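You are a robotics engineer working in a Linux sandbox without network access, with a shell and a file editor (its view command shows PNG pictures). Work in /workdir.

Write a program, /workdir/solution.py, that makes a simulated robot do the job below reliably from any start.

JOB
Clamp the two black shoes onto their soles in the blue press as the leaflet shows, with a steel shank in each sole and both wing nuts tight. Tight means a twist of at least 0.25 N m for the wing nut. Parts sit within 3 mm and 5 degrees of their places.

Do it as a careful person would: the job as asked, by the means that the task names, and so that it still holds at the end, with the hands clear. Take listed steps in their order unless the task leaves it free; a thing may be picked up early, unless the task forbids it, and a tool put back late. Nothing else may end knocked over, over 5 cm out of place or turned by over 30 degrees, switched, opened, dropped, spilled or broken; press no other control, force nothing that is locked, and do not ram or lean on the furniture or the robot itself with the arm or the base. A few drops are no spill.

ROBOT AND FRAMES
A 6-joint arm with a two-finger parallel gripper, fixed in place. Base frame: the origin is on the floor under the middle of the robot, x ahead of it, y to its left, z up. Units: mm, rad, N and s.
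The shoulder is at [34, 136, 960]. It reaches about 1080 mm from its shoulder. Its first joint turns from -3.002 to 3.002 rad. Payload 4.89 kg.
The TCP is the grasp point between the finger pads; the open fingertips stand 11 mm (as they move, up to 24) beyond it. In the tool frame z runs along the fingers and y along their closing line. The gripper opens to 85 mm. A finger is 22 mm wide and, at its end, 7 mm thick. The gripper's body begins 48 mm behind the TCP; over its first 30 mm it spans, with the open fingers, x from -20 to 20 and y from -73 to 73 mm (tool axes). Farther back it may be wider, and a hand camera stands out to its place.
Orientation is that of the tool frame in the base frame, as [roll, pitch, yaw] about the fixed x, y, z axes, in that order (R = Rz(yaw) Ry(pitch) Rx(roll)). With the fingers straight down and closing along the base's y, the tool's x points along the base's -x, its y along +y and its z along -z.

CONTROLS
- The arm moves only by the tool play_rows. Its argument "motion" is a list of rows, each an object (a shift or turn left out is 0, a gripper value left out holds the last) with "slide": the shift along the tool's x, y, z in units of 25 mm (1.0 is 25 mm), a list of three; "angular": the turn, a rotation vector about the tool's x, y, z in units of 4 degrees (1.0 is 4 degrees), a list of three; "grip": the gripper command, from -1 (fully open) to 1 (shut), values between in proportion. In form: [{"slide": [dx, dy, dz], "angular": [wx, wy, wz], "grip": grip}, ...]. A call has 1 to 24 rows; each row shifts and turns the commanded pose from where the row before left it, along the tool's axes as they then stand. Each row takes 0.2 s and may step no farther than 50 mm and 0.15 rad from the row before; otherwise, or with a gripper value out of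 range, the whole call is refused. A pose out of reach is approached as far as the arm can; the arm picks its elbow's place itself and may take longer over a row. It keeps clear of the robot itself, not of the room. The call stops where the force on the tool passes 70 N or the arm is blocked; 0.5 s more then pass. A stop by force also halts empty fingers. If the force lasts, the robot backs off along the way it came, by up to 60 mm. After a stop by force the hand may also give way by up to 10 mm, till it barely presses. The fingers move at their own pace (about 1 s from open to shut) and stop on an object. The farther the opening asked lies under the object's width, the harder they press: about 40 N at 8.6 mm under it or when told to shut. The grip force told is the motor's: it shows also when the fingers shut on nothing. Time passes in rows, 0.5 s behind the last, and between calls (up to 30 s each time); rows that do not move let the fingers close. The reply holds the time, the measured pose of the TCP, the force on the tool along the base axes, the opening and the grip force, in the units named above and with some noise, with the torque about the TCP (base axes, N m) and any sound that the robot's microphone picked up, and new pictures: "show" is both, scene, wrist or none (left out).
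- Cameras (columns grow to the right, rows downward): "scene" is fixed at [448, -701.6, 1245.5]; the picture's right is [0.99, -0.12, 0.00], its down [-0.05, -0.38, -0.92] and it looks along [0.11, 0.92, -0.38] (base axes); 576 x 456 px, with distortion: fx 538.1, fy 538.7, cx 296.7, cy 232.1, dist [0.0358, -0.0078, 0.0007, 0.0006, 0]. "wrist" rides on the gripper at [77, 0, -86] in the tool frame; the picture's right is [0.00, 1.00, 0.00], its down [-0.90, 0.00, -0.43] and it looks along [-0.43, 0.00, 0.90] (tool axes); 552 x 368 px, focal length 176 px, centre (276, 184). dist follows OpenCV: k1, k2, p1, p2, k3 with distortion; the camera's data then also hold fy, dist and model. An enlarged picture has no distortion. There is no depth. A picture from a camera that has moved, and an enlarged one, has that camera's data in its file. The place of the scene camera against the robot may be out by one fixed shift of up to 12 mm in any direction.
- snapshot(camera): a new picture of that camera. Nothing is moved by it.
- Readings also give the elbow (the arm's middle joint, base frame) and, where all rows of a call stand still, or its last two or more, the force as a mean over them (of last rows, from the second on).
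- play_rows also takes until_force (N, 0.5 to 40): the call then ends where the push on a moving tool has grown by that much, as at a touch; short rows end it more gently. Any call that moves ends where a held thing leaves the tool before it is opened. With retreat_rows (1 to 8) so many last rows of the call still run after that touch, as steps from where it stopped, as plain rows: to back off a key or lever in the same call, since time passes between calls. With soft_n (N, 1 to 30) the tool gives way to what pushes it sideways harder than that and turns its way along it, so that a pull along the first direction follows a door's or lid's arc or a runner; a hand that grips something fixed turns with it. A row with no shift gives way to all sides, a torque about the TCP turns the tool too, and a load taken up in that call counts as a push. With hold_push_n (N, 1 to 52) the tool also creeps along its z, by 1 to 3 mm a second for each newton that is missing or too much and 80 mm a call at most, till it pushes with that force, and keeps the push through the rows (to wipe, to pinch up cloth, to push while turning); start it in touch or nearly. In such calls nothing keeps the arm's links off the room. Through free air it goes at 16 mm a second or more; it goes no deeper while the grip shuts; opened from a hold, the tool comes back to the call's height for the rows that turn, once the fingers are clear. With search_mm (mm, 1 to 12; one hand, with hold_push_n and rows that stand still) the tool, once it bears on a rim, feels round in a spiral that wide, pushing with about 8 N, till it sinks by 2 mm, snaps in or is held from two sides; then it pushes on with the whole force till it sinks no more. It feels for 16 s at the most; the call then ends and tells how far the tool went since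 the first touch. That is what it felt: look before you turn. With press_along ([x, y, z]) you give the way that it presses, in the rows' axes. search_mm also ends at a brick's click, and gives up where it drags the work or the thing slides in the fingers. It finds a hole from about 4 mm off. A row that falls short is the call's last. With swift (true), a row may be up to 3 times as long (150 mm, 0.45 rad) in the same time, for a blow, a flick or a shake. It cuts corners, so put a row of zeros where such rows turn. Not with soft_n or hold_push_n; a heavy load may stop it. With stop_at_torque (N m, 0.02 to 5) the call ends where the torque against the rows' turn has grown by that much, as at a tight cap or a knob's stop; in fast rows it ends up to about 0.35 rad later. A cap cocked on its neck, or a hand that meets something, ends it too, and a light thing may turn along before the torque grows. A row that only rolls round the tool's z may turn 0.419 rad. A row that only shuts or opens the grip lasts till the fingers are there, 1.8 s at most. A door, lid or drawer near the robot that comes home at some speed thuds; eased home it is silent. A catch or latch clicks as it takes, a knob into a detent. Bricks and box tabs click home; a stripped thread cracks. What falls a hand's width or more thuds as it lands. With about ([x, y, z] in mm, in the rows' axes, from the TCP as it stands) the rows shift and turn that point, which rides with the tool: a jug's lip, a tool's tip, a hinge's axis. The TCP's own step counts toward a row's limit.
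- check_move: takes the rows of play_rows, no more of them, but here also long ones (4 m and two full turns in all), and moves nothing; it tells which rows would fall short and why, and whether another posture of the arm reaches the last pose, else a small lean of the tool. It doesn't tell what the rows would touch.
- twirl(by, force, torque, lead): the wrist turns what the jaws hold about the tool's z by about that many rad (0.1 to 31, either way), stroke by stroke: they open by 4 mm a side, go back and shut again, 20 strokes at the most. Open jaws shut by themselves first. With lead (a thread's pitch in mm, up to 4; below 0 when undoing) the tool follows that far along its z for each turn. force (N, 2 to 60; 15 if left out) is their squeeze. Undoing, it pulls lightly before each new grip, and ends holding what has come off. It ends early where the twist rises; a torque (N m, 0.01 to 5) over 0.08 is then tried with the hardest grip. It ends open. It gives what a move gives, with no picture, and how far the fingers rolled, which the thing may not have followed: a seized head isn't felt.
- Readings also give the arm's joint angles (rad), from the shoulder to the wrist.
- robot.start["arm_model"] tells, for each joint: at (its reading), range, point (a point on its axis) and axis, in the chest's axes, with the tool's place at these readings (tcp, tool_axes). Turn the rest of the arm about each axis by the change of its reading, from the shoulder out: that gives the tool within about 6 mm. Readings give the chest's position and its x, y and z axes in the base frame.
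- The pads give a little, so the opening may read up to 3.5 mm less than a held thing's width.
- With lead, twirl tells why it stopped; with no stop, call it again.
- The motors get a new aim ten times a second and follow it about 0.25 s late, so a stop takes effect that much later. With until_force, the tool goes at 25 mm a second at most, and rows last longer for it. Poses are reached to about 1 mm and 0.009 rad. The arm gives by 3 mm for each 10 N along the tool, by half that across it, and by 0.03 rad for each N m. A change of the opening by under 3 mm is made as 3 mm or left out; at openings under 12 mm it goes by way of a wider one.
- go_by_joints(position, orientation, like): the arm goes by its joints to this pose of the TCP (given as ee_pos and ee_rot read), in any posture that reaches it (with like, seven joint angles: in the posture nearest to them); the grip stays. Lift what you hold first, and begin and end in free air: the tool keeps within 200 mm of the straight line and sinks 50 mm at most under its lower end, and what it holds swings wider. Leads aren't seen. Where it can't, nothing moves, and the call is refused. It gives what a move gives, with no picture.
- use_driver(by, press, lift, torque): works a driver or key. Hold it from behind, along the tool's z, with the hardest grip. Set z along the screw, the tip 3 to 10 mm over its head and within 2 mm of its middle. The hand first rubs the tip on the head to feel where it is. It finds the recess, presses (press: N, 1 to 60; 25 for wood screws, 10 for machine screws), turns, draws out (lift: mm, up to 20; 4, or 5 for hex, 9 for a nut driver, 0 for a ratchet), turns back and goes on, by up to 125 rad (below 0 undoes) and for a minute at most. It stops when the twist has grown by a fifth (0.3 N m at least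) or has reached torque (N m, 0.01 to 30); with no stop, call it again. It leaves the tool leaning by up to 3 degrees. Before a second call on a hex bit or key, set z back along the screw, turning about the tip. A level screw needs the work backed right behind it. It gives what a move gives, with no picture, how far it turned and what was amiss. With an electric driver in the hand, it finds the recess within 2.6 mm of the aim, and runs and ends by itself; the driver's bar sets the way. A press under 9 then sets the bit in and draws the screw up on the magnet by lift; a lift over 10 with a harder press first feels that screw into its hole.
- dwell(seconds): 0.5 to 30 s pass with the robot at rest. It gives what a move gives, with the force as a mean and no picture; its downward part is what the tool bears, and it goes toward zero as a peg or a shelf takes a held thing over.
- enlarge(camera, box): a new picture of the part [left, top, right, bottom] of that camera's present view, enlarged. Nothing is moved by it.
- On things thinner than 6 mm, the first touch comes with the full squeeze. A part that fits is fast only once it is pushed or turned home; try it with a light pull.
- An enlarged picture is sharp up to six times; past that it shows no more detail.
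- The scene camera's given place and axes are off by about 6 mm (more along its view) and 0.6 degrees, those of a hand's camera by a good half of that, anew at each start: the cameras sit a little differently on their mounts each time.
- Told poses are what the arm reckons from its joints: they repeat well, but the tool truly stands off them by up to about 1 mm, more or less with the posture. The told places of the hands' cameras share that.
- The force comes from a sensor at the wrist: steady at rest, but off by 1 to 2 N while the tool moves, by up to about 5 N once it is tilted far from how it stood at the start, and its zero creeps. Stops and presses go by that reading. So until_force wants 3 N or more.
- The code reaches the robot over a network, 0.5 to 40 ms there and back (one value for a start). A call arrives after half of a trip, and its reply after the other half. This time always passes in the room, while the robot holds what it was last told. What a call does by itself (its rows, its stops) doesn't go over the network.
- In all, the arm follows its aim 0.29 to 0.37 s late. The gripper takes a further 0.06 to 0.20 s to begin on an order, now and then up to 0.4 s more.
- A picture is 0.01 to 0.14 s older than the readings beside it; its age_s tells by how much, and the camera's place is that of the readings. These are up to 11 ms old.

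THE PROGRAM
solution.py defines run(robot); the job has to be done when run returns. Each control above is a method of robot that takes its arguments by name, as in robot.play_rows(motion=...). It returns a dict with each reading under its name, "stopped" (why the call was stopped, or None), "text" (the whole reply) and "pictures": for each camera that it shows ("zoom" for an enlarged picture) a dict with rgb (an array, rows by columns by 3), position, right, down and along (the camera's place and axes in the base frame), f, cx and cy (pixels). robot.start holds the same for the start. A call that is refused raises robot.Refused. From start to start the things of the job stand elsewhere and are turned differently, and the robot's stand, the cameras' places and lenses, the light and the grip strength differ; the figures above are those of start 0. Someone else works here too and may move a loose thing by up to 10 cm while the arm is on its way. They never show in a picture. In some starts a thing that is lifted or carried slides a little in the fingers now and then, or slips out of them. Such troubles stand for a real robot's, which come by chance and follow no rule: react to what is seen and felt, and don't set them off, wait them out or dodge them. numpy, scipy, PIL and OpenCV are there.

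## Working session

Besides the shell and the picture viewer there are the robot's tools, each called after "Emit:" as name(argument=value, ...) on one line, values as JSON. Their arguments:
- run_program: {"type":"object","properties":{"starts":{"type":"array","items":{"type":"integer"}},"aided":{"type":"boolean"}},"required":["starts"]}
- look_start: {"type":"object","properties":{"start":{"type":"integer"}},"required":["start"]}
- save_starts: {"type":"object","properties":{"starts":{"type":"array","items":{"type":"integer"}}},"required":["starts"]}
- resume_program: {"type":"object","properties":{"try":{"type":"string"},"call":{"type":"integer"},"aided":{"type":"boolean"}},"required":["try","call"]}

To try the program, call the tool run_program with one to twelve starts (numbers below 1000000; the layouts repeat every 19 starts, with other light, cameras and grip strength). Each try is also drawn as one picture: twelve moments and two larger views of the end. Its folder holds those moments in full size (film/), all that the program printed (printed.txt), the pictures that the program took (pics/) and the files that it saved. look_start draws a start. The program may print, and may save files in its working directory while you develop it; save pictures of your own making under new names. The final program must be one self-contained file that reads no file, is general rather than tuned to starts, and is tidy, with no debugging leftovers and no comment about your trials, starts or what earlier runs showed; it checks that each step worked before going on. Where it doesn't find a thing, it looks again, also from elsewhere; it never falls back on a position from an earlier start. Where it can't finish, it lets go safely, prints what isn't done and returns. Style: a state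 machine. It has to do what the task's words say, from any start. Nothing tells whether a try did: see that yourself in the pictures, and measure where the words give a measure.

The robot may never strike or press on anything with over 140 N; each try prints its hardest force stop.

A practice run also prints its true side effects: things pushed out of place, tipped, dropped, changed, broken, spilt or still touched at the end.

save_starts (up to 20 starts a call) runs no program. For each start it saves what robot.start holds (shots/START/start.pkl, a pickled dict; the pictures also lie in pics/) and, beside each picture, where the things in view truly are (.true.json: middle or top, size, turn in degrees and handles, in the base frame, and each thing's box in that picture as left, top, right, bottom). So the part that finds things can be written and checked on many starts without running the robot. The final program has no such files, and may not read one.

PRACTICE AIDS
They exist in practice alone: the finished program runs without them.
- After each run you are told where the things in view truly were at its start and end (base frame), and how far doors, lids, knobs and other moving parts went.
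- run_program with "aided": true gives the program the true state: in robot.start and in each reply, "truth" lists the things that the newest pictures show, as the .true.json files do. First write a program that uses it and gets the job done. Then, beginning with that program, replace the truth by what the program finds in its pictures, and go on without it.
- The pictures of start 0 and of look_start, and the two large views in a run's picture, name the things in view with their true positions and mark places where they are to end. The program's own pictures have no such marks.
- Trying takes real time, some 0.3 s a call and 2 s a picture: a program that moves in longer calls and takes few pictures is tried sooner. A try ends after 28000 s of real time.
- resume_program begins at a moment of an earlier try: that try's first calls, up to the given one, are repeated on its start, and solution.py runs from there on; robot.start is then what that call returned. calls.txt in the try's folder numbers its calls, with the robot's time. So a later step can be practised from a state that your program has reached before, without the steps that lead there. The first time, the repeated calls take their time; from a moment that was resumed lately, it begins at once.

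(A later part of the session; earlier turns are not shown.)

```bash
cd /workdir && cat src/i_job.py src/g_plan.py
```

```text
# ---------------------------------------------------------------- the job

SIDES = {1: "left ", -1: "right ", 0: ""}
# The leaflet's steps, each a kind of thing and the side of the press that it goes to.
STEPS = [(SOLES[1], 1), (SOLES[-1], -1), (SHANK, 1), (SHANK, -1), (SHOES[1], 1), (SHOES[-1], -1),
         (SADDLE, 1), (SADDLE, -1), (BEAM, 0), (WASHER, 1), (WASHER, -1), (NUT, 1), (NUT, -1)]
SURVEY_LINES = (55, 125, -20)
MOST_TROUBLES, MOST_ERRANDS = 12, 8

State = enum.Enum("State", "CALIBRATE SURVEY SEARCH CHOOSE FETCH PLACE CHECK NUDGE THREAD RUN_DOWN TIGHTEN RECOVER FINISH DONE")


def sits_well(kind, miss):
    """Whether a thing that misses its target by this pose needs no more work."""
    level = tilt_of(miss) < (1.2 if kind is SHANK else 3)
    straight = abs(yaw_of(miss)) < 3.5 or kind is WASHER
    return kind is not NUT and level and straight and np.linalg.norm(miss[:3, 3]) < 2.2


class Job:
    """The state machine. Each state is a method that returns the next state."""

    def __init__(self, robot):
        self.robot, self.worker = robot, Worker(robot)
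        self.arm, self.planner, self.things = self.worker.arm, self.worker.planner, self.worker.things
        self.placed, self.snug, self.tight = {}, set(), set()
        self.thing = self.errand = self.step = None
        self.troubles = self.surveys = self.errands = 0

    def run(self):
        state = State.CALIBRATE
        while state is not State.DONE:
            try:
                state = getattr(self, state.name.lower())()
            except (Retry, self.robot.Refused) as trouble:
                print(f"{state.name}: {str(trouble)[:70]}")
                self.troubles += 1
                state = State.RECOVER if self.troubles < MOST_TROUBLES else State.FINISH

    # ---- states

    def calibrate(self):
        self.worker.find_bench()
        return State.SURVEY

    def survey(self):
        """Looks for the missing things all along the bench, each time from another line."""
        line = SURVEY_LINES[self.surveys]
        self.surveys += 1
        stations = [hand(line, y, 275) for y in range(-450, 451, 150)]
        self.worker.search([thing for thing in self.things if thing.pose is None], stations, follow_up=True)
        return State.SEARCH

    def search(self):
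        """Looks closely for each missing thing where it was last seen."""
        for thing in self.things:
            if thing.last_spot is not None:
                x, y = np.clip(thing.last_spot, [-60, -400], [130, 390])
                self.worker.search([thing], [hand(x, y + aside, 260) for aside in (-70, 70)], follow_up=False)
        return State.CHOOSE

    def choose(self):
        """Plans the leaflet's next step, or an errand that makes it possible."""
        if self.slack_nuts():
            return State.RUN_DOWN
        step = next((step for step in STEPS if step not in self.placed), None)
        if step is None:
            return State.TIGHTEN
        target = self.target_of(*step)
        spare = [thing for thing in self.things if thing.kind is step[0] and thing not in self.placed.values()]
        if any(thing.pose is None for thing in spare):
            return State.SURVEY if self.surveys < len(SURVEY_LINES) else State.FINISH
        self.thing = thing = min(spare, key=lambda thing: apart(thing.pose, target.poses[0])[0])
        miss = target.miss(thing)
        if sits_well(thing.kind, miss):
            self.finish_step(step, thing)
            return State.CHOOSE
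        self.errands += 1
        if self.errands > MOST_ERRANDS:
            return State.FINISH
        if thing.kind is SHANK and np.all(np.abs(miss[:3, 3]) < [12, 1.5, 3]) and self.errands % 3:
            self.errand = Errand(thing, None, target, thing.pose @ inv(miss), thing.pose @ inv(miss))
            return State.NUDGE
        self.errand = self.plan(thing, target)
        self.thing, self.step = self.errand.thing, step if self.errand.target is target else None
        return State.FETCH

    def fetch(self):
        self.worker.take(self.errand.thing, self.errand.grasp)
        return State.PLACE

    def place(self):
        errand = self.errand
        self.worker.set_down(errand.target, errand.goal)
        if self.step and errand.thing.kind is NUT:
            return State.THREAD
        self.worker.let_go(errand.target.opening)
        errand.thing.pose = errand.outcome
        return State.CHECK

    def check(self):
        """Measures, from above and from the side, how the thing that was handled lies now."""
        thing = self.thing
        views = [self.worker.look_at(thing.shape, thing.pose), self.worker.look_aside(thing)]
        self.worker.measure(thing, views, rough=True)
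        return State.CHOOSE

    def nudge(self):
        self.worker.nudge(self.thing, self.errand.goal)
        return State.CHECK

    def thread(self):
        self.worker.start_thread(self.thing, self.seat(self.step[1]))
        self.finish_step(self.step, self.thing)
        return State.RUN_DOWN

    def run_down(self):
        for side in self.slack_nuts():
            self.worker.run_down(self.placed[NUT, side], self.seat(side))
            self.snug.add(side)
        return State.CHOOSE

    def tighten(self):
        """Tightens the nuts in turn, and the first once more, which the second may have eased."""
        for side in (-1, 1, -1):
            borne = self.worker.tighten(self.placed[NUT, side], self.seat(side))
            print(f"the {SIDES[side]}wing nut bears {borne:.2f} N m")
            if borne < LEAST_TORQUE:
                self.snug.discard(side)
                self.tight.discard(side)
                raise Retry("a wing nut is not tight")
            self.tight.add(side)
        return State.FINISH

    def recover(self):
        self.worker.free_hand()
        if any(thing.last_spot is not None for thing in self.things):
            return State.SEARCH
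        return State.CHECK if self.thing in self.loose() else State.CHOOSE

    def finish(self):
        with contextlib.suppress(Retry, self.robot.Refused):
            self.worker.free_hand()
        self.arm.move(shift(z=max(0, 300 - self.arm.aim[2, 3])) @ self.arm.aim)
        undone = [f"the {SIDES[side]}{kind.name} is not in place" for kind, side in STEPS if (kind, side) not in self.placed]
        undone += [f"the {SIDES[side]}wing nut is not tight" for side in (1, -1) if side not in self.tight]
        print("Not done: " + "; ".join(undone[:1]) if undone else "Done.")
        return State.DONE

    # ---- what goes where

    def finish_step(self, step, thing):
        self.placed[step] = thing
        self.troubles = self.surveys = self.errands = 0

    def slack_nuts(self):
        return [side for kind, side in self.placed if kind is NUT and side not in self.snug]

    def loose(self):
        return [thing for thing in self.things if thing.pose is not None and thing not in self.placed.values()]

    def rests(self):
        return [thing for thing in self.loose() if thing.kind is REST]

    def seat(self, side):
        return shift(STUD_X, side * STUD_Y, COLLAR_TOP + 20.5)

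    def target_of(self, kind, side):
        if kind.name == "sole":
            return Target([shift(0, side * SOLE_Y, PAD_TOP)], GUIDE_HEIGHT)
        if kind is SHANK or kind.name == "shoe":
            sole = self.placed[SOLES[side], side].pose
            sole = flat(*sole[:2, 3], PAD_TOP, yaw_of(sole))
            if kind is SHANK:
                return Target(kind.twins(sole @ shift(*RECESS * [1, side, 1])), 2, drop=5)
            return Target([sole @ shift(z=SOLE_FLOOR)], 7)
        if kind is SADDLE:
            hole = apply(self.placed[SHOES[side], side].pose, LAST_HOLE)
            return Target([shift(*hole - [SADDLE_PIN_X, 0, SADDLE_BAR_Z])], 18,
                          marks=[[SADDLE_PIN_X, 0, 0]], tight=True)
        if kind is BEAM:
            return Target(kind.twins(flat(STUD_X, 0, COLLAR_TOP + 9.5, 90)), STUD_TOP - COLLAR_TOP, tight=True)
        if kind is WASHER:
            return Target(kind.twins(self.seat(side) @ shift(z=-2)), 17, drop=5, marks=[[0, 0, 0]], tight=True)
        on_tip = flat(STUD_X, side * STUD_Y, STUD_TOP - 5, 90 + HUB_FLAT)
        return Target(kind.twins(on_tip), 5, marks=[[0, 0, 0]], tight=True, headings=(0, 180))

    def rolled_onto_rest(self, saddle):
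        """A target from which a saddle, held on its side, rights itself on a free rest."""
        poses, outcomes = [], []
        for rest, yaw, x, side in itertools.product(self.rests(), (0, 180), (0, 9), (1, -1)):
            edge = shift(0, side * 11.9, SADDLE_BAR_Z)
            upright = rest.pose @ flat(0, 0, REST_TOP - SADDLE_BAR_Z, yaw) @ shift(x)
            rolled = upright @ edge @ turn(EX, -45 * side) @ inv(edge)
            if clearance([(saddle.shape, rolled), (saddle.shape, upright)], self.planner.obstacles(saddle, rest), 4) >= 4:
                poses.append(rolled)
                outcomes.append(upright)
        return Target(poses, opening=70, outcomes=outcomes)

    def plan(self, thing, target):
        """The errand that brings the thing to the target, or one that clears the way for it."""
        planner, loose = self.planner, self.loose()

        def options():
            loads = [other for other in planner.loads_on(thing) if other in loose]
            for load in loads:
                yield planner.errand(load, planner.free_spot(load))
            lying = thing.kind is SADDLE and tilt_of(thing.pose) > 45
            yield from cleared(self.rolled_onto_rest(thing) if lying else target, MAKESHIFT)
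            yield from cleared(planner.free_spot(thing), np.inf)

        def cleared(where, grasp_limit):
            yield planner.errand(thing, where, grasp_limit)
            for other in planner.neighbours(thing, 60):
                if other in loose and planner.errand(thing, where, grasp_limit, without=other):
                    yield planner.errand(other, planner.free_spot(other))

        errand = next(filter(None, options()), None)
        if errand is None:
            thing.lose(thing.pose)
            raise Retry(f"the {thing.name} cannot be taken as it lies")
        return errand


def run(robot):
    Job(robot).run()


# ---------------------------------------------------------------- planning

STAND_OFF, TRAVEL_HEIGHT = 70.0, 80.0
# Grasps that cost this much serve only to bring a thing to where it can be taken better.
MAKESHIFT = 100.0
# Places along a left sole or shoe with nearly parallel sides: x, the middle's y, and the sides' yaw.
WAIST = ((-15, 3.7, 0.5), (-22, 3.4, 2.0), (-34, 2.8, 3.0), (-48, 1.4, 4.0), (-64, 0.1, 1.5), (-78, 0, 0))


class Grasp:
    """A tool pose in a thing's frame, at which the fingers end at the given tip.

    Beside a thin thing the fingers go deeper by dig, or until they touch what it lies on."""

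    def __init__(self, cost, width, spare, tip, yaw=0.0, pitch=0.0, posture=np.eye(4), dig=0.0):
        self.cost, self.width, self.opening, self.dig = cost + abs(pitch) / 8, width, round(width + 2 * spare), dig
        corner = shift(z=11 * abs(np.sin(np.radians(pitch))))
        self.pose = inv(posture) @ corner @ hand(*tip, yaw, pitch) @ shift(z=-fingertip(width))


@functools.cache
def grasps_for(kind):
    """The ways to take a thing of that kind, the best first."""
    side, ends, grasps = kind.side, (0, 180), []
    if kind.name == "sole":
        for (x, y, skew), yaw, pitch in itertools.product(WAIST, ends, (0, 12, 24, -18)):
            grasps.append(Grasp(MAKESHIFT * (yaw > 0) - x / 4, SOLE_WAIST, 5.5, (x, side * y, 2.0), yaw + side * skew, pitch))
    elif kind.name == "shoe":
        for (x, y, skew), yaw, pitch in itertools.product(WAIST[:4], ends, (0, 14, 28, -14, -28)):
            cost = MAKESHIFT * (yaw > 0) + abs(x + 15) + max(pitch, 0)
            grasps.append(Grasp(cost, 53, 7, (x, side * min(y, 2.6), 13), yaw + side * skew, pitch))
    elif kind is SHANK:
        for x, yaw in itertools.product((-25, -29, -10), ends):
            grasps.append(Grasp(abs(x + 25) / 10, 12.6, 6, (x, 0, 1), posture=turn(EZ, yaw), dig=2.7))
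    elif kind is BEAM:
        for x, yaw, pitch in itertools.product((-5, -18, -30), ends, (0, 15)):
            grasps.append(Grasp(-x / 10, 28, 6, (x, 0, -6), 0, pitch, turn(EZ, yaw)))
    elif kind is WASHER:
        grasps = [Grasp(0, 27, 6, (0, 0, 1), yaw, dig=4.5) for yaw in range(0, 360, 30)]
    elif kind is NUT:
        for yaw, pitch, side in itertools.product(ends, (0, 14, -14, 26, -26), (1, -1)):
            grasps += [Grasp(MAKESHIFT * (pitch != 0) + 6 - spare, HUB_WIDTH, spare, (0, 0, 1), yaw + side * HUB_FLAT, pitch)
                       for spare in (6, 3)]
            grasps.append(Grasp(MAKESHIFT + 10, 4.2, 6, (12 * side, 0, 12), yaw, pitch))
            grasps.append(Grasp(MAKESHIFT + 15, 45, 4, (0, 0, 7), yaw + 90, pitch))
    elif kind is SADDLE:
        for x, yaw, pitch in itertools.product((14, 26, 2, 40, -15, 55, -45), ends, (0, 15, -15, 30, -30, 40, -40)):
            cost = ((x - 14) / 6) ** 2
            grasps.append(Grasp(cost, 23.8, 6, (x, 0, SADDLE_BAR_Z + 1), yaw, pitch))
            for posture in (turn(EX, 90), turn(EX, -90)):
                grasps.append(Grasp(cost, 15.8, 6, apply(posture, SADDLE_BAR + x * EX) - 7 * EZ, yaw, pitch, posture))
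        for side, yaw, pitch, down, deep in itertools.product((90, -90), (90, -90), range(-28, 29, 7), (0, 6, 12), (7, 3)):
            posture = turn(EX, side)
            tip = apply(posture, SADDLE_LEG - down * EZ) - deep * EZ
            grasps.append(Grasp(22 + down / 2 - deep, 16.1, 4.5, tip, yaw, pitch, posture))
    return sorted(grasps, key=lambda grasp: grasp.cost)


class Thing:
    """A loose thing, with its pose or, once it is lost, the spot at which it last was."""

    def __init__(self, kind):
        self.kind, self.shape, self.name = kind, kind.shape, kind.name
        self.pose = self.last_spot = None

    def lose(self, pose):
        self.pose, self.last_spot = None, pose[:2, 3]


class Target:
    """Poses that are equally good to put a thing in, and those that it then comes to rest in.

    From the height entry on, the thing has to go straight down, and at the height drop it is let go.
    The marks are its points that have to be right; a tight fit may have to be felt for. The hand
    may have to come with its heading in a range, or to open wider than the grasp needs."""

    def __init__(self, poses, entry=3.0, drop=0.0, marks=None, tight=False, headings=(-180, 180),
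                 opening=None, outcomes=None):
        self.poses, self.outcomes, self.entry, self.drop = poses, outcomes or poses, entry, drop
        self.marks, self.tight, self.headings, self.opening = marks, tight, headings, opening

    def admits(self, tool):
        return tilt_of(tool) > 120 and self.headings[0] <= heading_of(tool) <= self.headings[1]

    def miss(self, thing):
        """The thing's pose as seen from the nearest of the target's poses."""
        return min((inv(pose) @ thing.pose for pose in self.poses), key=lambda miss: abs(yaw_of(miss)))


Errand = collections.namedtuple("Errand", "thing grasp target goal outcome")


class Planner:
    """Knows where things are, and finds grasps and ways that keep clear of them."""

    def __init__(self, arm):
        self.arm = arm
        self.things = [Thing(kind) for kind in ON_BENCH]

    def obstacles(self, *but):
        return [(PRESS, np.eye(4)), (ROOM, np.eye(4)),
                *((thing.shape, thing.pose) for thing in self.things if thing.pose is not None and thing not in but)]

    def hand_cost(self, tool, grasp, obstacles, opening=None):
        """How awkward it is to bring the hand to this pose and work the fingers there."""
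        lean = 180 - tilt_of(tool)
        shut, opened = fingers_shape(round(grasp.width)), fingers_shape(opening or grasp.opening)
        if lean > 60 or apply(tool, shut.points)[:, 2].min() < -2 or apply(tool, PALM.points)[:, 2].min() < 8:
            return np.inf
        reach = self.arm.reach(tool)
        if reach is None or self.arm.reach(tool @ shift(z=-STAND_OFF)) is None:
            return np.inf
        room = min(clearance([(shut, tool), (opened, tool)], obstacles, 3) + 3,
                   clearance(reach[1], obstacles, 18) / 3)
        for back in (4, 25, 50):
            if room > 1:
                room = clearance([(opened, tool @ shift(z=-back))], obstacles, room)
        return (6 - room) ** 2 + lean / 15 + abs(reach[0]) / 2 if room > 1 else np.inf

    def errand(self, thing, target, grasp_limit=np.inf, without=None):
        """The least awkward errand that brings the thing to the target, or None."""
        obstacles, least, best = self.obstacles(thing, without), np.inf, None
        for grasp in grasps_for(thing.kind):
            goals = [pair for pair in zip(target.poses, target.outcomes) if target.admits(pair[0] @ grasp.pose)]
            if grasp.cost >= min(least, grasp_limit) or not goals:
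                continue
            taking = grasp.cost + self.hand_cost(thing.pose @ grasp.pose, grasp, obstacles)
            for goal, outcome in goals:
                if taking < least:
                    tool = shift(z=target.drop) @ goal @ grasp.pose
                    cost = taking + self.hand_cost(tool, grasp, obstacles, target.opening)
                    if cost < least:
                        least, best = cost, Errand(thing, grasp, target, goal, outcome)
        return best

    def free_spot(self, thing):
        """A target on the bench top, near the thing and with room all round."""
        obstacles, resting, spots = self.obstacles(), thing.kind.resting(thing.pose), []
        for x, y, yaw in itertools.product(range(-120, 121, 20), range(-500, 501, 20), range(0, 360, 90)):
            pose = flat(x, y, 0, yaw) @ resting
            if apply(pose, thing.shape.points)[:, 0].min() > BENCH_FRONT + 30:
                room = clearance([(thing.shape, pose)], obstacles, 35)
                spots.append((room - apart(pose, thing.pose)[0] / 40, room, pose))
        spots.sort(key=lambda spot: -spot[0])
        return Target([pose for _, room, pose in spots[:12] if room > 6])

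    def neighbours(self, thing, gap):
        """The loose things within the gap of this one, the nearest first."""
        gaps = [(clearance([(thing.shape, thing.pose)], [(other.shape, other.pose)], gap), other)
                for other in self.things if other is not thing and other.pose is not None and grasps_for(other.kind)]
        return [other for distance, other in sorted(gaps, key=lambda pair: pair[0]) if distance < gap]

    def loads_on(self, thing):
        """The loose things that lifting this one would take along."""
        return [other for other in self.neighbours(thing, 10)
                if any(clearance([(thing.shape, shift(z=z) @ thing.pose)], [(other.shape, other.pose)], 1) < -1.5
                       for z in range(6, 40, 4))]

    def way(self, goal, cargo, obstacles):
        """Poses that lead low and clear to the goal with the cargo, as shapes in the tool frame."""
        def room(pose, enough):
            return clearance([(PALM, pose), *((shape, pose @ at) for shape, at in cargo)], obstacles, enough)

        start = self.arm.aim
        reach, gaps = self.arm.reach(goal), [(end, room(end, 19)) for end in (start, goal)]
        if reach is None or gaps[1][1] < 0:
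            raise Retry("the hand cannot stand where it should")
        winding = np.degrees(reach[0] - self.arm.angles[-1])
        inward = [shift(*np.clip(end[:2, 3], [-60, -400], [20, 400]) - end[:2, 3]) @ end for end in (start, goal)]
        middle = hand(*np.maximum((inward[0] + inward[1])[:3, 3] / 2, [-60, -400, 120]), heading_of(start) - winding / 2)
        routes = [[goal], [*inward, goal]] if abs(winding) < 150 else [[middle, goal]]
        routes.append([inward[0], middle, inward[1], goal])
        for margin, route in itertools.product((18, 8, 3), routes):
            poses, lifts = [start, *subdivide(start, route, 12, 0.1)], []
            for pose in poses:
                needed = min(margin, *(gap - 1 + sum(apart(pose, end)) / 6 for end, gap in gaps))
                lowest = min(apply(pose @ at, shape.points)[:, 2].min() for shape, at in cargo)
                heights = np.arange(max(0, TRAVEL_HEIGHT - lowest), 300, 8)
                lifts.append(next((z for z in heights if room(shift(z=z) @ pose, needed) >= needed), np.inf))
            if max(lifts) < np.inf:
                stations = arched(poses, lifts)
                if self.followable(stations, obstacles):
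                    return corners_of(stations)
        raise Retry("no clear way")

    def followable(self, stations, obstacles):
        """Whether the arm can follow the stations, once it is away from where it stands."""
        last, away = self.arm.angles[-1], False
        for pose in stations[::-2][::-1]:
            reach = self.arm.reach(pose)
            if reach and abs(reach[0] - last) < 1.5 and clearance(reach[1][1:], obstacles, 1) >= 1:
                last, away = reach[0], True
            elif away or np.linalg.norm((pose - stations[0])[:2, 3]) > 50:
                return False
        return away

    def within_reach(self, pose):
        """The pose, drawn toward the robot as far as is needed to reach it."""
        inward = 15 * unit(inv(self.arm.frame)[:2, 3] - pose[:2, 3])
        poses = (shift(*steps * inward) @ pose for steps in range(20))
        return next((nearer for nearer in poses if self.arm.reach(shift(z=15) @ nearer)), pose)


def arched(poses, lifts):
    """A way from the first pose to the last that rises and sinks once, and lifts each pose enough."""
    heights = np.array([pose[2, 3] for pose in poses])
    needed = heights + np.max([lifts, lifts[1:] + [0], [0] + lifts[:-1]], axis=0)
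    index = np.arange(len(poses))
    top = np.sort(ConvexHull(np.r_[np.c_[index, needed], [[0, -999], [index[-1], -999]]]).vertices)[:-2]
    arch = np.interp(index, top, needed[top])
    return poses[:1] + [shift(z=z) @ pose for z, pose in zip(arch - heights, poses)] + poses[-1:]


def corners_of(poses):
    steps = np.array([difference(a, b) for a, b in zip(poses, poses[1:])])
    bends = np.abs(np.diff(steps, axis=0)).max(axis=1) > 0.005
    return [*itertools.compress(poses[1:], bends), poses[-1]]
```

```bash
cd /workdir && cat src/a_base.py src/b_arm.py src/f_bench.py
```

```text
"""Clamps a pair of shoes onto their soles in the sole press.

Lengths are in mm and poses are 4 x 4 matrices. Once the press is found, all poses are
given in the bench frame: its origin lies on the bench top under the middle of the press,
x runs from the heels to the toes, y to the left and z up.
"""
import collections
import contextlib
import copy
import enum
import functools
import itertools

import cv2
import numpy as np
from scipy.spatial import ConvexHull
from scipy.spatial.transform import Rotation

EX, EY, EZ = np.eye(3)


class Retry(Exception):
    """A step did not work, and the state of the job has to be looked at again."""


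# ---------------------------------------------------------------- poses

def shift(x=0.0, y=0.0, z=0.0):
    pose = np.eye(4)
    pose[:3, 3] = x, y, z
    return pose


def spin(rotvec):
    pose = np.eye(4)
    pose[:3, :3] = cv2.Rodrigues(np.array(rotvec, float))[0]
    return pose


def turn(axis, degrees):
    return spin(np.radians(degrees) * np.asarray(axis))


def flat(x, y, z=0.0, yaw=0.0):
    return shift(x, y, z) @ turn(EZ, yaw)


def inv(pose):
    back = np.eye(4)
    back[:3, :3] = pose[:3, :3].T
    back[:3, 3] = -pose[:3, 3] @ pose[:3, :3]
    return back


def apply(pose, points):
    return np.asarray(points, float) @ pose[:3, :3].T + pose[:3, 3]


def rotvec_of(matrix):
    return Rotation.from_matrix(matrix[:3, :3]).as_rotvec()


def nudged(pose, delta):
    """The pose shifted by delta[:3] and turned about its own origin by delta[3:]."""
    moved = spin(delta[3:]) @ pose
    moved[:3, 3] = pose[:3, 3] + delta[:3]
    return moved


def difference(start, goal):
    """The delta for which nudged(start, delta) is the goal."""
    return np.r_[goal[:3, 3] - start[:3, 3], rotvec_of(goal[:3, :3] @ start[:3, :3].T)]


def apart(a, b):
    """Distance in mm and angle in degrees between two poses."""
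    delta = difference(a, b)
    return np.linalg.norm(delta[:3]), np.degrees(np.linalg.norm(delta[3:]))


def yaw_of(pose):
    return np.degrees(np.arctan2(pose[1, 0], pose[0, 0]))


def tilt_of(pose):
    return np.degrees(np.arccos(np.clip(pose[2, 2], -1, 1)))


def heading_of(tool):
    """The yaw of a hand with its fingers down, as hand() takes it."""
    return np.degrees(np.arctan2(-tool[0, 1], tool[1, 1]))


def wrap(degrees, period=360.0):
    return (degrees + period / 2) % period - period / 2


def unit(vectors):
    vectors = np.asarray(vectors, float)
    return vectors / np.maximum(np.linalg.norm(vectors, axis=-1, keepdims=True), 1e-9)


def hand(x, y, z, yaw=0.0, pitch=0.0, roll=0.0):
    """A tool pose with the fingers down. At yaw 0 they close along y and the camera is on
    the -x side; pitch leans the hand toward its camera, and roll toward its -y finger."""
    return flat(x, y, z, yaw) @ turn(EX, roll) @ turn(EY, 180 - pitch)


# ---------------------------------------------------------------- the arm

FULL_OPENING = 85.0


def fingertip(opening):
    """How far the fingertips stand beyond the TCP at this opening."""
    return np.sqrt(57.5 ** 2 - (opening / 2 - 5.6) ** 2) - 33.0


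class Kinematics:
    """The arm's chain, from robot.start["arm_model"], in the base frame."""

    SPARE = np.array([0.1, 0.1, 0.25, 0.1, 0.1, 0.1])

    def __init__(self, start):
        model = start["arm_model"]
        chest = shift(*start["chest position"])
        chest[:3, :3] = np.array(start["chest axes"]).T
        self.zero = np.array(model["at"])
        self.limits = np.array(model["range"])
        self.joints = np.flatnonzero(self.limits[:, 1] > self.limits[:, 0])
        self.points = apply(chest, model["point"])
        self.axes = unit(np.array(model["axis"]) @ chest[:3, :3].T)
        tool = shift(*model["tcp"])
        tool[:3, :3] = Rotation.from_matrix(np.array(model["tool_axes"]).T).as_matrix()
        self.tool = chest @ tool

    def forward(self, angles):
        """The tool's pose, and a point on each joint's axis with that axis."""
        chain, points, axes = np.eye(4), [], []
        for j in self.joints:
            points.append(apply(chain, self.points[j]))
            axes.append(chain[:3, :3] @ self.axes[j])
            link = spin(self.axes[j] * (angles[j] - self.zero[j]))
            link[:3, 3] = self.points[j] - link[:3, :3] @ self.points[j]
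            chain = chain @ link
        return chain @ self.tool, np.array(points), np.array(axes)

    def solve(self, goal):
        """Joint angles that reach the goal with room to spare, the elbow up, or None."""
        angles = self.zero.copy()
        there, here = (pose[:3, 3] - self.points[0] for pose in (goal, self.tool))
        angles[0] += np.arctan2(np.cross(here, there)[2], here[:2] @ there[:2])
        angles[-1] += np.radians(yaw_of(inv(self.forward(angles)[0]) @ goal))
        for _ in range(14):
            tool, points, axes = self.forward(angles)
            error = difference(tool, goal) * [1, 1, 1, 300, 300, 300]
            if np.linalg.norm(error) < 1:
                angles[-1] = wrap(angles[-1], 2 * np.pi)
                low, high = self.limits[self.joints].T
                moving = angles[self.joints]
                inside = np.all((moving > low + self.SPARE) & (moving < high - self.SPARE))
                wrist_bent = np.linalg.norm(np.cross(axes[3], axes[5])) > 0.45
                return angles if inside and wrist_bent else None
            jacobian = np.c_[np.cross(axes, tool[:3, 3] - points), 300 * axes].T
            step = np.linalg.solve(jacobian.T @ jacobian + 25 * np.eye(6), jacobian.T @ error)
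            angles[self.joints] += step * min(1.0, 0.5 / np.abs(step).max())
        return None


class Arm:
    """Moves the tool to poses in the bench frame and keeps the newest readings.

    Rows add to the arm's aim, about which the measured pose scatters, so the aim is
    followed with a Kalman filter."""

    SCATTER = np.diag(np.r_[[0.35] * 3, [0.003] * 3] ** 2)

    def __init__(self, robot):
        self.robot = robot
        self.kinematics = Kinematics(robot.start)
        self.frame = np.eye(4)
        self.reading = robot.start
        self.aim, self.doubt = self.pose, self.SCATTER

    @property
    def pose(self):
        told = shift(*self.reading["ee_pos"])
        told[:3, :3] = Rotation.from_euler("xyz", self.reading["ee_rot"]).as_matrix()
        return inv(self.frame) @ told

    @property
    def angles(self):
        return np.array(self.reading["joint angles"])

    @property
    def opening(self):
        return self.reading["width"]

    @property
    def force(self):
        told = self.reading.get("mean force", self.reading["contact_force"])
        return np.array(told) @ self.frame[:3, :3]

    @property
    def torque(self):
        return np.array(self.reading["torque"]) @ self.frame[:3, :3]

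    def reach(self, pose):
        """The last joint's angle and the wrist's bodies at a pose, or None if it is out of reach."""
        angles = self.kinematics.solve(self.frame @ pose)
        if angles is None:
            return None
        joints = apply(inv(self.frame), self.kinematics.forward(angles)[1])
        forearm = joints[3] + 0.3 * (joints[2] - joints[3])
        return angles[-1], [(PALM, pose), *((WRIST, shift(*point)) for point in (forearm, *joints[3:5]))]

    def move_frame(self, change):
        self.frame, self.aim = self.frame @ change, inv(change) @ self.aim

    def play(self, rows, aim, **options):
        """Plays rows that lead to the aim. Returns why the arm stopped early, or None."""
        self.reading = self.robot.play_rows(motion=rows, **options)
        stopped = self.reading["stopped"]
        distance, angle = apart(aim, self.pose)
        if stopped or "hold_push_n" in options or distance > 8 or angle > 2:
            self.aim, self.doubt = self.pose, 9 * self.SCATTER
            return stopped or (None if "hold_push_n" in options else "fell short")
        lever = np.eye(6)
        lever[:3, 3:] = np.cross(aim[:3, 3] - self.aim[:3, 3], np.eye(3))
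        doubt = lever @ self.doubt @ lever.T + 0.02 * self.SCATTER
        if max(apart(aim, self.aim)) > 2:
            gain = doubt @ np.linalg.inv(doubt + self.SCATTER)
            aim, doubt = nudged(aim, gain @ difference(aim, self.pose)), doubt - gain @ doubt
        self.aim, self.doubt = aim, doubt
        return None

    def move(self, *poses, step=45.0, turn_step=0.14, opening=None, **options):
        """Straight moves through the poses. Returns why the arm stopped early, or None."""
        stations = list(subdivide(self.aim, poses, step, turn_step))
        for first in range(0, len(stations), 24):
            batch = stations[first:first + 24]
            rows = rows_through(self.aim, batch)
            if opening is not None:
                rows[0]["grip"] = grip_value(opening)
            stopped = self.play(rows, batch[-1], **options)
            if stopped:
                return stopped
        return None

    def grip(self, opening):
        self.play([{"grip": grip_value(opening)}, {}, {}], self.aim)

    def rest(self):
        self.play([{}, {}, {}], self.aim)


def rows_through(here, poses):
    steps = [inv(a) @ b for a, b in zip([here, *poses], poses)]
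    return [{"slide": np.round(step[:3, 3] / 25, 6).tolist(),
             "angular": np.round(np.degrees(rotvec_of(step)) / 4, 6).tolist()} for step in steps]


def grip_value(opening):
    return float(np.clip(1 - 2 * opening / FULL_OPENING, -1, 1))


def subdivide(here, poses, step, turn_step):
    for goal in poses:
        delta = difference(here, goal)
        count = int(max(1, np.ceil(np.linalg.norm(delta[:3]) / step),
                        np.ceil(np.linalg.norm(delta[3:]) / min(turn_step, 0.5))))
        for k in range(1, count + 1):
            yield nudged(here, delta * k / count)
        here = goal


# ---------------------------------------------------------------- what lies on the bench

SEEN, SEEN_AGAIN = 0.5, 0.38


def best_fit(fits):
    return max(fits, key=lambda fit: fit[1], default=(None, 0.0))


class Kind:
    """A kind of loose thing and the postures in which it can lie.

    It looks the same after a turn by period about its z; cell is the size of its details, and
    wobble how many degrees it may lean out of a posture. After the flips it looks much the same."""

    def __init__(self, name, shape, postures=(np.eye(4),), period=360, cell=4.0, wobble=1.0, side=0, flips=()):
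        self.name, self.shape, self.side, self.flips = name, shape, side, flips
        self.postures, self.period, self.cell, self.wobble = postures, period, cell, wobble

    def fit(self, pose, views, others, reach, wobble=0.3):
        """The pose refined in the nearest views, and a score for its edges and colours."""
        views = [view for view in views if view.shows(apply(pose, self.shape.skin)).mean() > 0.3]
        views = sorted(views, key=lambda view: np.linalg.norm(view.eye - pose[:3, 3]))[:3]
        yaw = np.degrees(reach / self.shape.ball[1]) if self.period else 0
        pose, score = align(self.shape, pose, views, spread_of(reach, reach, wobble, yaw), reach, others)
        sunk = -apply(pose, self.shape.points)[:, 2].min()
        if sunk > 1.5:
            pose, raised = align(self.shape, shift(z=sunk) @ pose, views, spread_of(reach, 0, 0, yaw), reach, others)
            score = max(raised, score - 0.01 * sunk)
        matches = [view.colour_match(self.shape, pose, others) for view in views]
        in_sight = max(map(len, matches), default=0) / len(self.shape.skin)
        if in_sight == 0:
            return pose, 0.0
        return pose, score * min(1.0, 0.4 + 1.2 * in_sight) * min(1.0, 0.55 + 0.5 * np.concatenate(matches).mean())

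    def settle(self, pose, views, others):
        """Refines a pose that is nearly right; it stays level unless it is seen to lean."""
        leaning, leaning_score = self.fit(pose, views, others, 2, max(1.5, self.wobble / 2))
        up = max((leaning[:3, :3] @ posture[2, :3] for posture in self.postures), key=lambda axis: axis[2])
        if up[2] > np.cos(np.radians(1 + self.wobble)):
            level, score = self.fit(nudged(leaning, np.r_[0, 0, 0, np.cross(up, EZ)]), views, others, 1.5, 0)
            if score > leaning_score - 0.03:
                return level, score
        return leaning, leaning_score

    def polish(self, pose, views, others, flips=()):
        """The best fit from several heights and leans around a pose."""
        starts = [shift(z=z) @ pose for z in (0, -5, 5)] + [pose @ flip for flip in flips]
        pose, score = best_fit(self.fit(start, views, others, 4) for start in starts)
        leans = [0 * EX, *(sign * pose[:3, axis] for sign in (1, -1) for axis in range(3) if abs(pose[2, axis]) < 0.7)]
        leaning, leaning_score = best_fit(
            self.fit(nudged(pose, np.r_[0, 0, 0, np.radians(1.3 * self.wobble) * lean]), views, others, 3, self.wobble)
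            for lean in (leans if self.wobble > 3 else leans[:1]))
        return (leaning, leaning_score) if leaning_score > score + 0.012 else (pose, score)

    def search(self, views, others):
        """The likeliest pose anywhere in the views, and its score."""
        def taken(pose):
            skin = apply(pose, self.shape.skin)
            return any(np.mean(shape.distance(apply(inv(at), skin)) < (5 if shape is self.shape else -4)) > 0.25
                       for shape, at in others)

        tried = []
        for _, pose in sorted((hit for view in views for hit in view.hits(self)), key=lambda hit: -hit[0]):
            if len(tried) < 10 and not any(self.offset(pose, other) < 4 for other in tried) and not taken(pose):
                tried.append(pose)
        fits = [self.fit(pose, views, others, 6) for pose in tried]
        fits = sorted((fit for fit in fits if not taken(fit[0])), key=lambda fit: -fit[1])
        return best_fit(self.polish(pose, views, others, self.flips) for pose, score in fits[:2] if score > 0.3)

    def resting(self, pose):
        """The posture nearest to the pose, on the bench top."""
        posture = max(self.postures, key=lambda posture: pose[2, :3] @ posture[2, :3])
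        return shift(z=-apply(posture, self.shape.points)[:, 2].min()) @ posture

    def twins(self, pose):
        """The poses in which the thing looks the same as in this one."""
        return [pose @ turn(EZ, yaw) for yaw in range(0, 360, self.period or 30)]

    def offset(self, a, b):
        return np.linalg.norm(apply(a, self.shape.skin) - apply(b, self.shape.skin), axis=1).mean()


BEAM = Kind("beam", beam_shape(), [shift(z=9)], 180)
SHOES = {side: Kind("shoe", shoe_shape(side), side=side) for side in (1, -1)}
SOLES = {side: Kind("sole", sole_shape(side), side=side) for side in (1, -1)}
BOARD = Kind("board", board_shape(), flips=[turn(EZ, 180)])
REST = Kind("rest", rest_shape(), cell=2.5, flips=[turn(EZ, 180), flat(12, 0, 0, 180)])
SHANK = Kind("shank", shank_shape(), [shift(z=2), shift(z=18)], 180, 2.5)
WASHER = Kind("washer", washer_shape(), [shift(z=2), shift(z=18)], 0, 2.5)
NUT = Kind("wing nut", nut_shape(), [shift(z=2)], 180, 1.5, 6.0)
SADDLE = Kind("saddle", saddle_shape(),
              [shift(z=13) @ turn(EX, 90), shift(z=13) @ turn(EX, -90), shift(z=37),
               shift(z=18) @ turn(EY, -10.7), shift(z=31) @ turn(EX, 180)], 360, 2.5, 6.0,
              flips=[shift(*SADDLE_BAR) @ turn(axis, 180) @ shift(*-SADDLE_BAR) for axis in (EX, EY, EZ)])
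STEEL = (SHANK, WASHER)
ON_BENCH = [BEAM, *SHOES.values(), *SOLES.values(), BOARD, BOARD, SHANK, SHANK, WASHER, WASHER,
            NUT, NUT, SADDLE, SADDLE, REST, REST]
```

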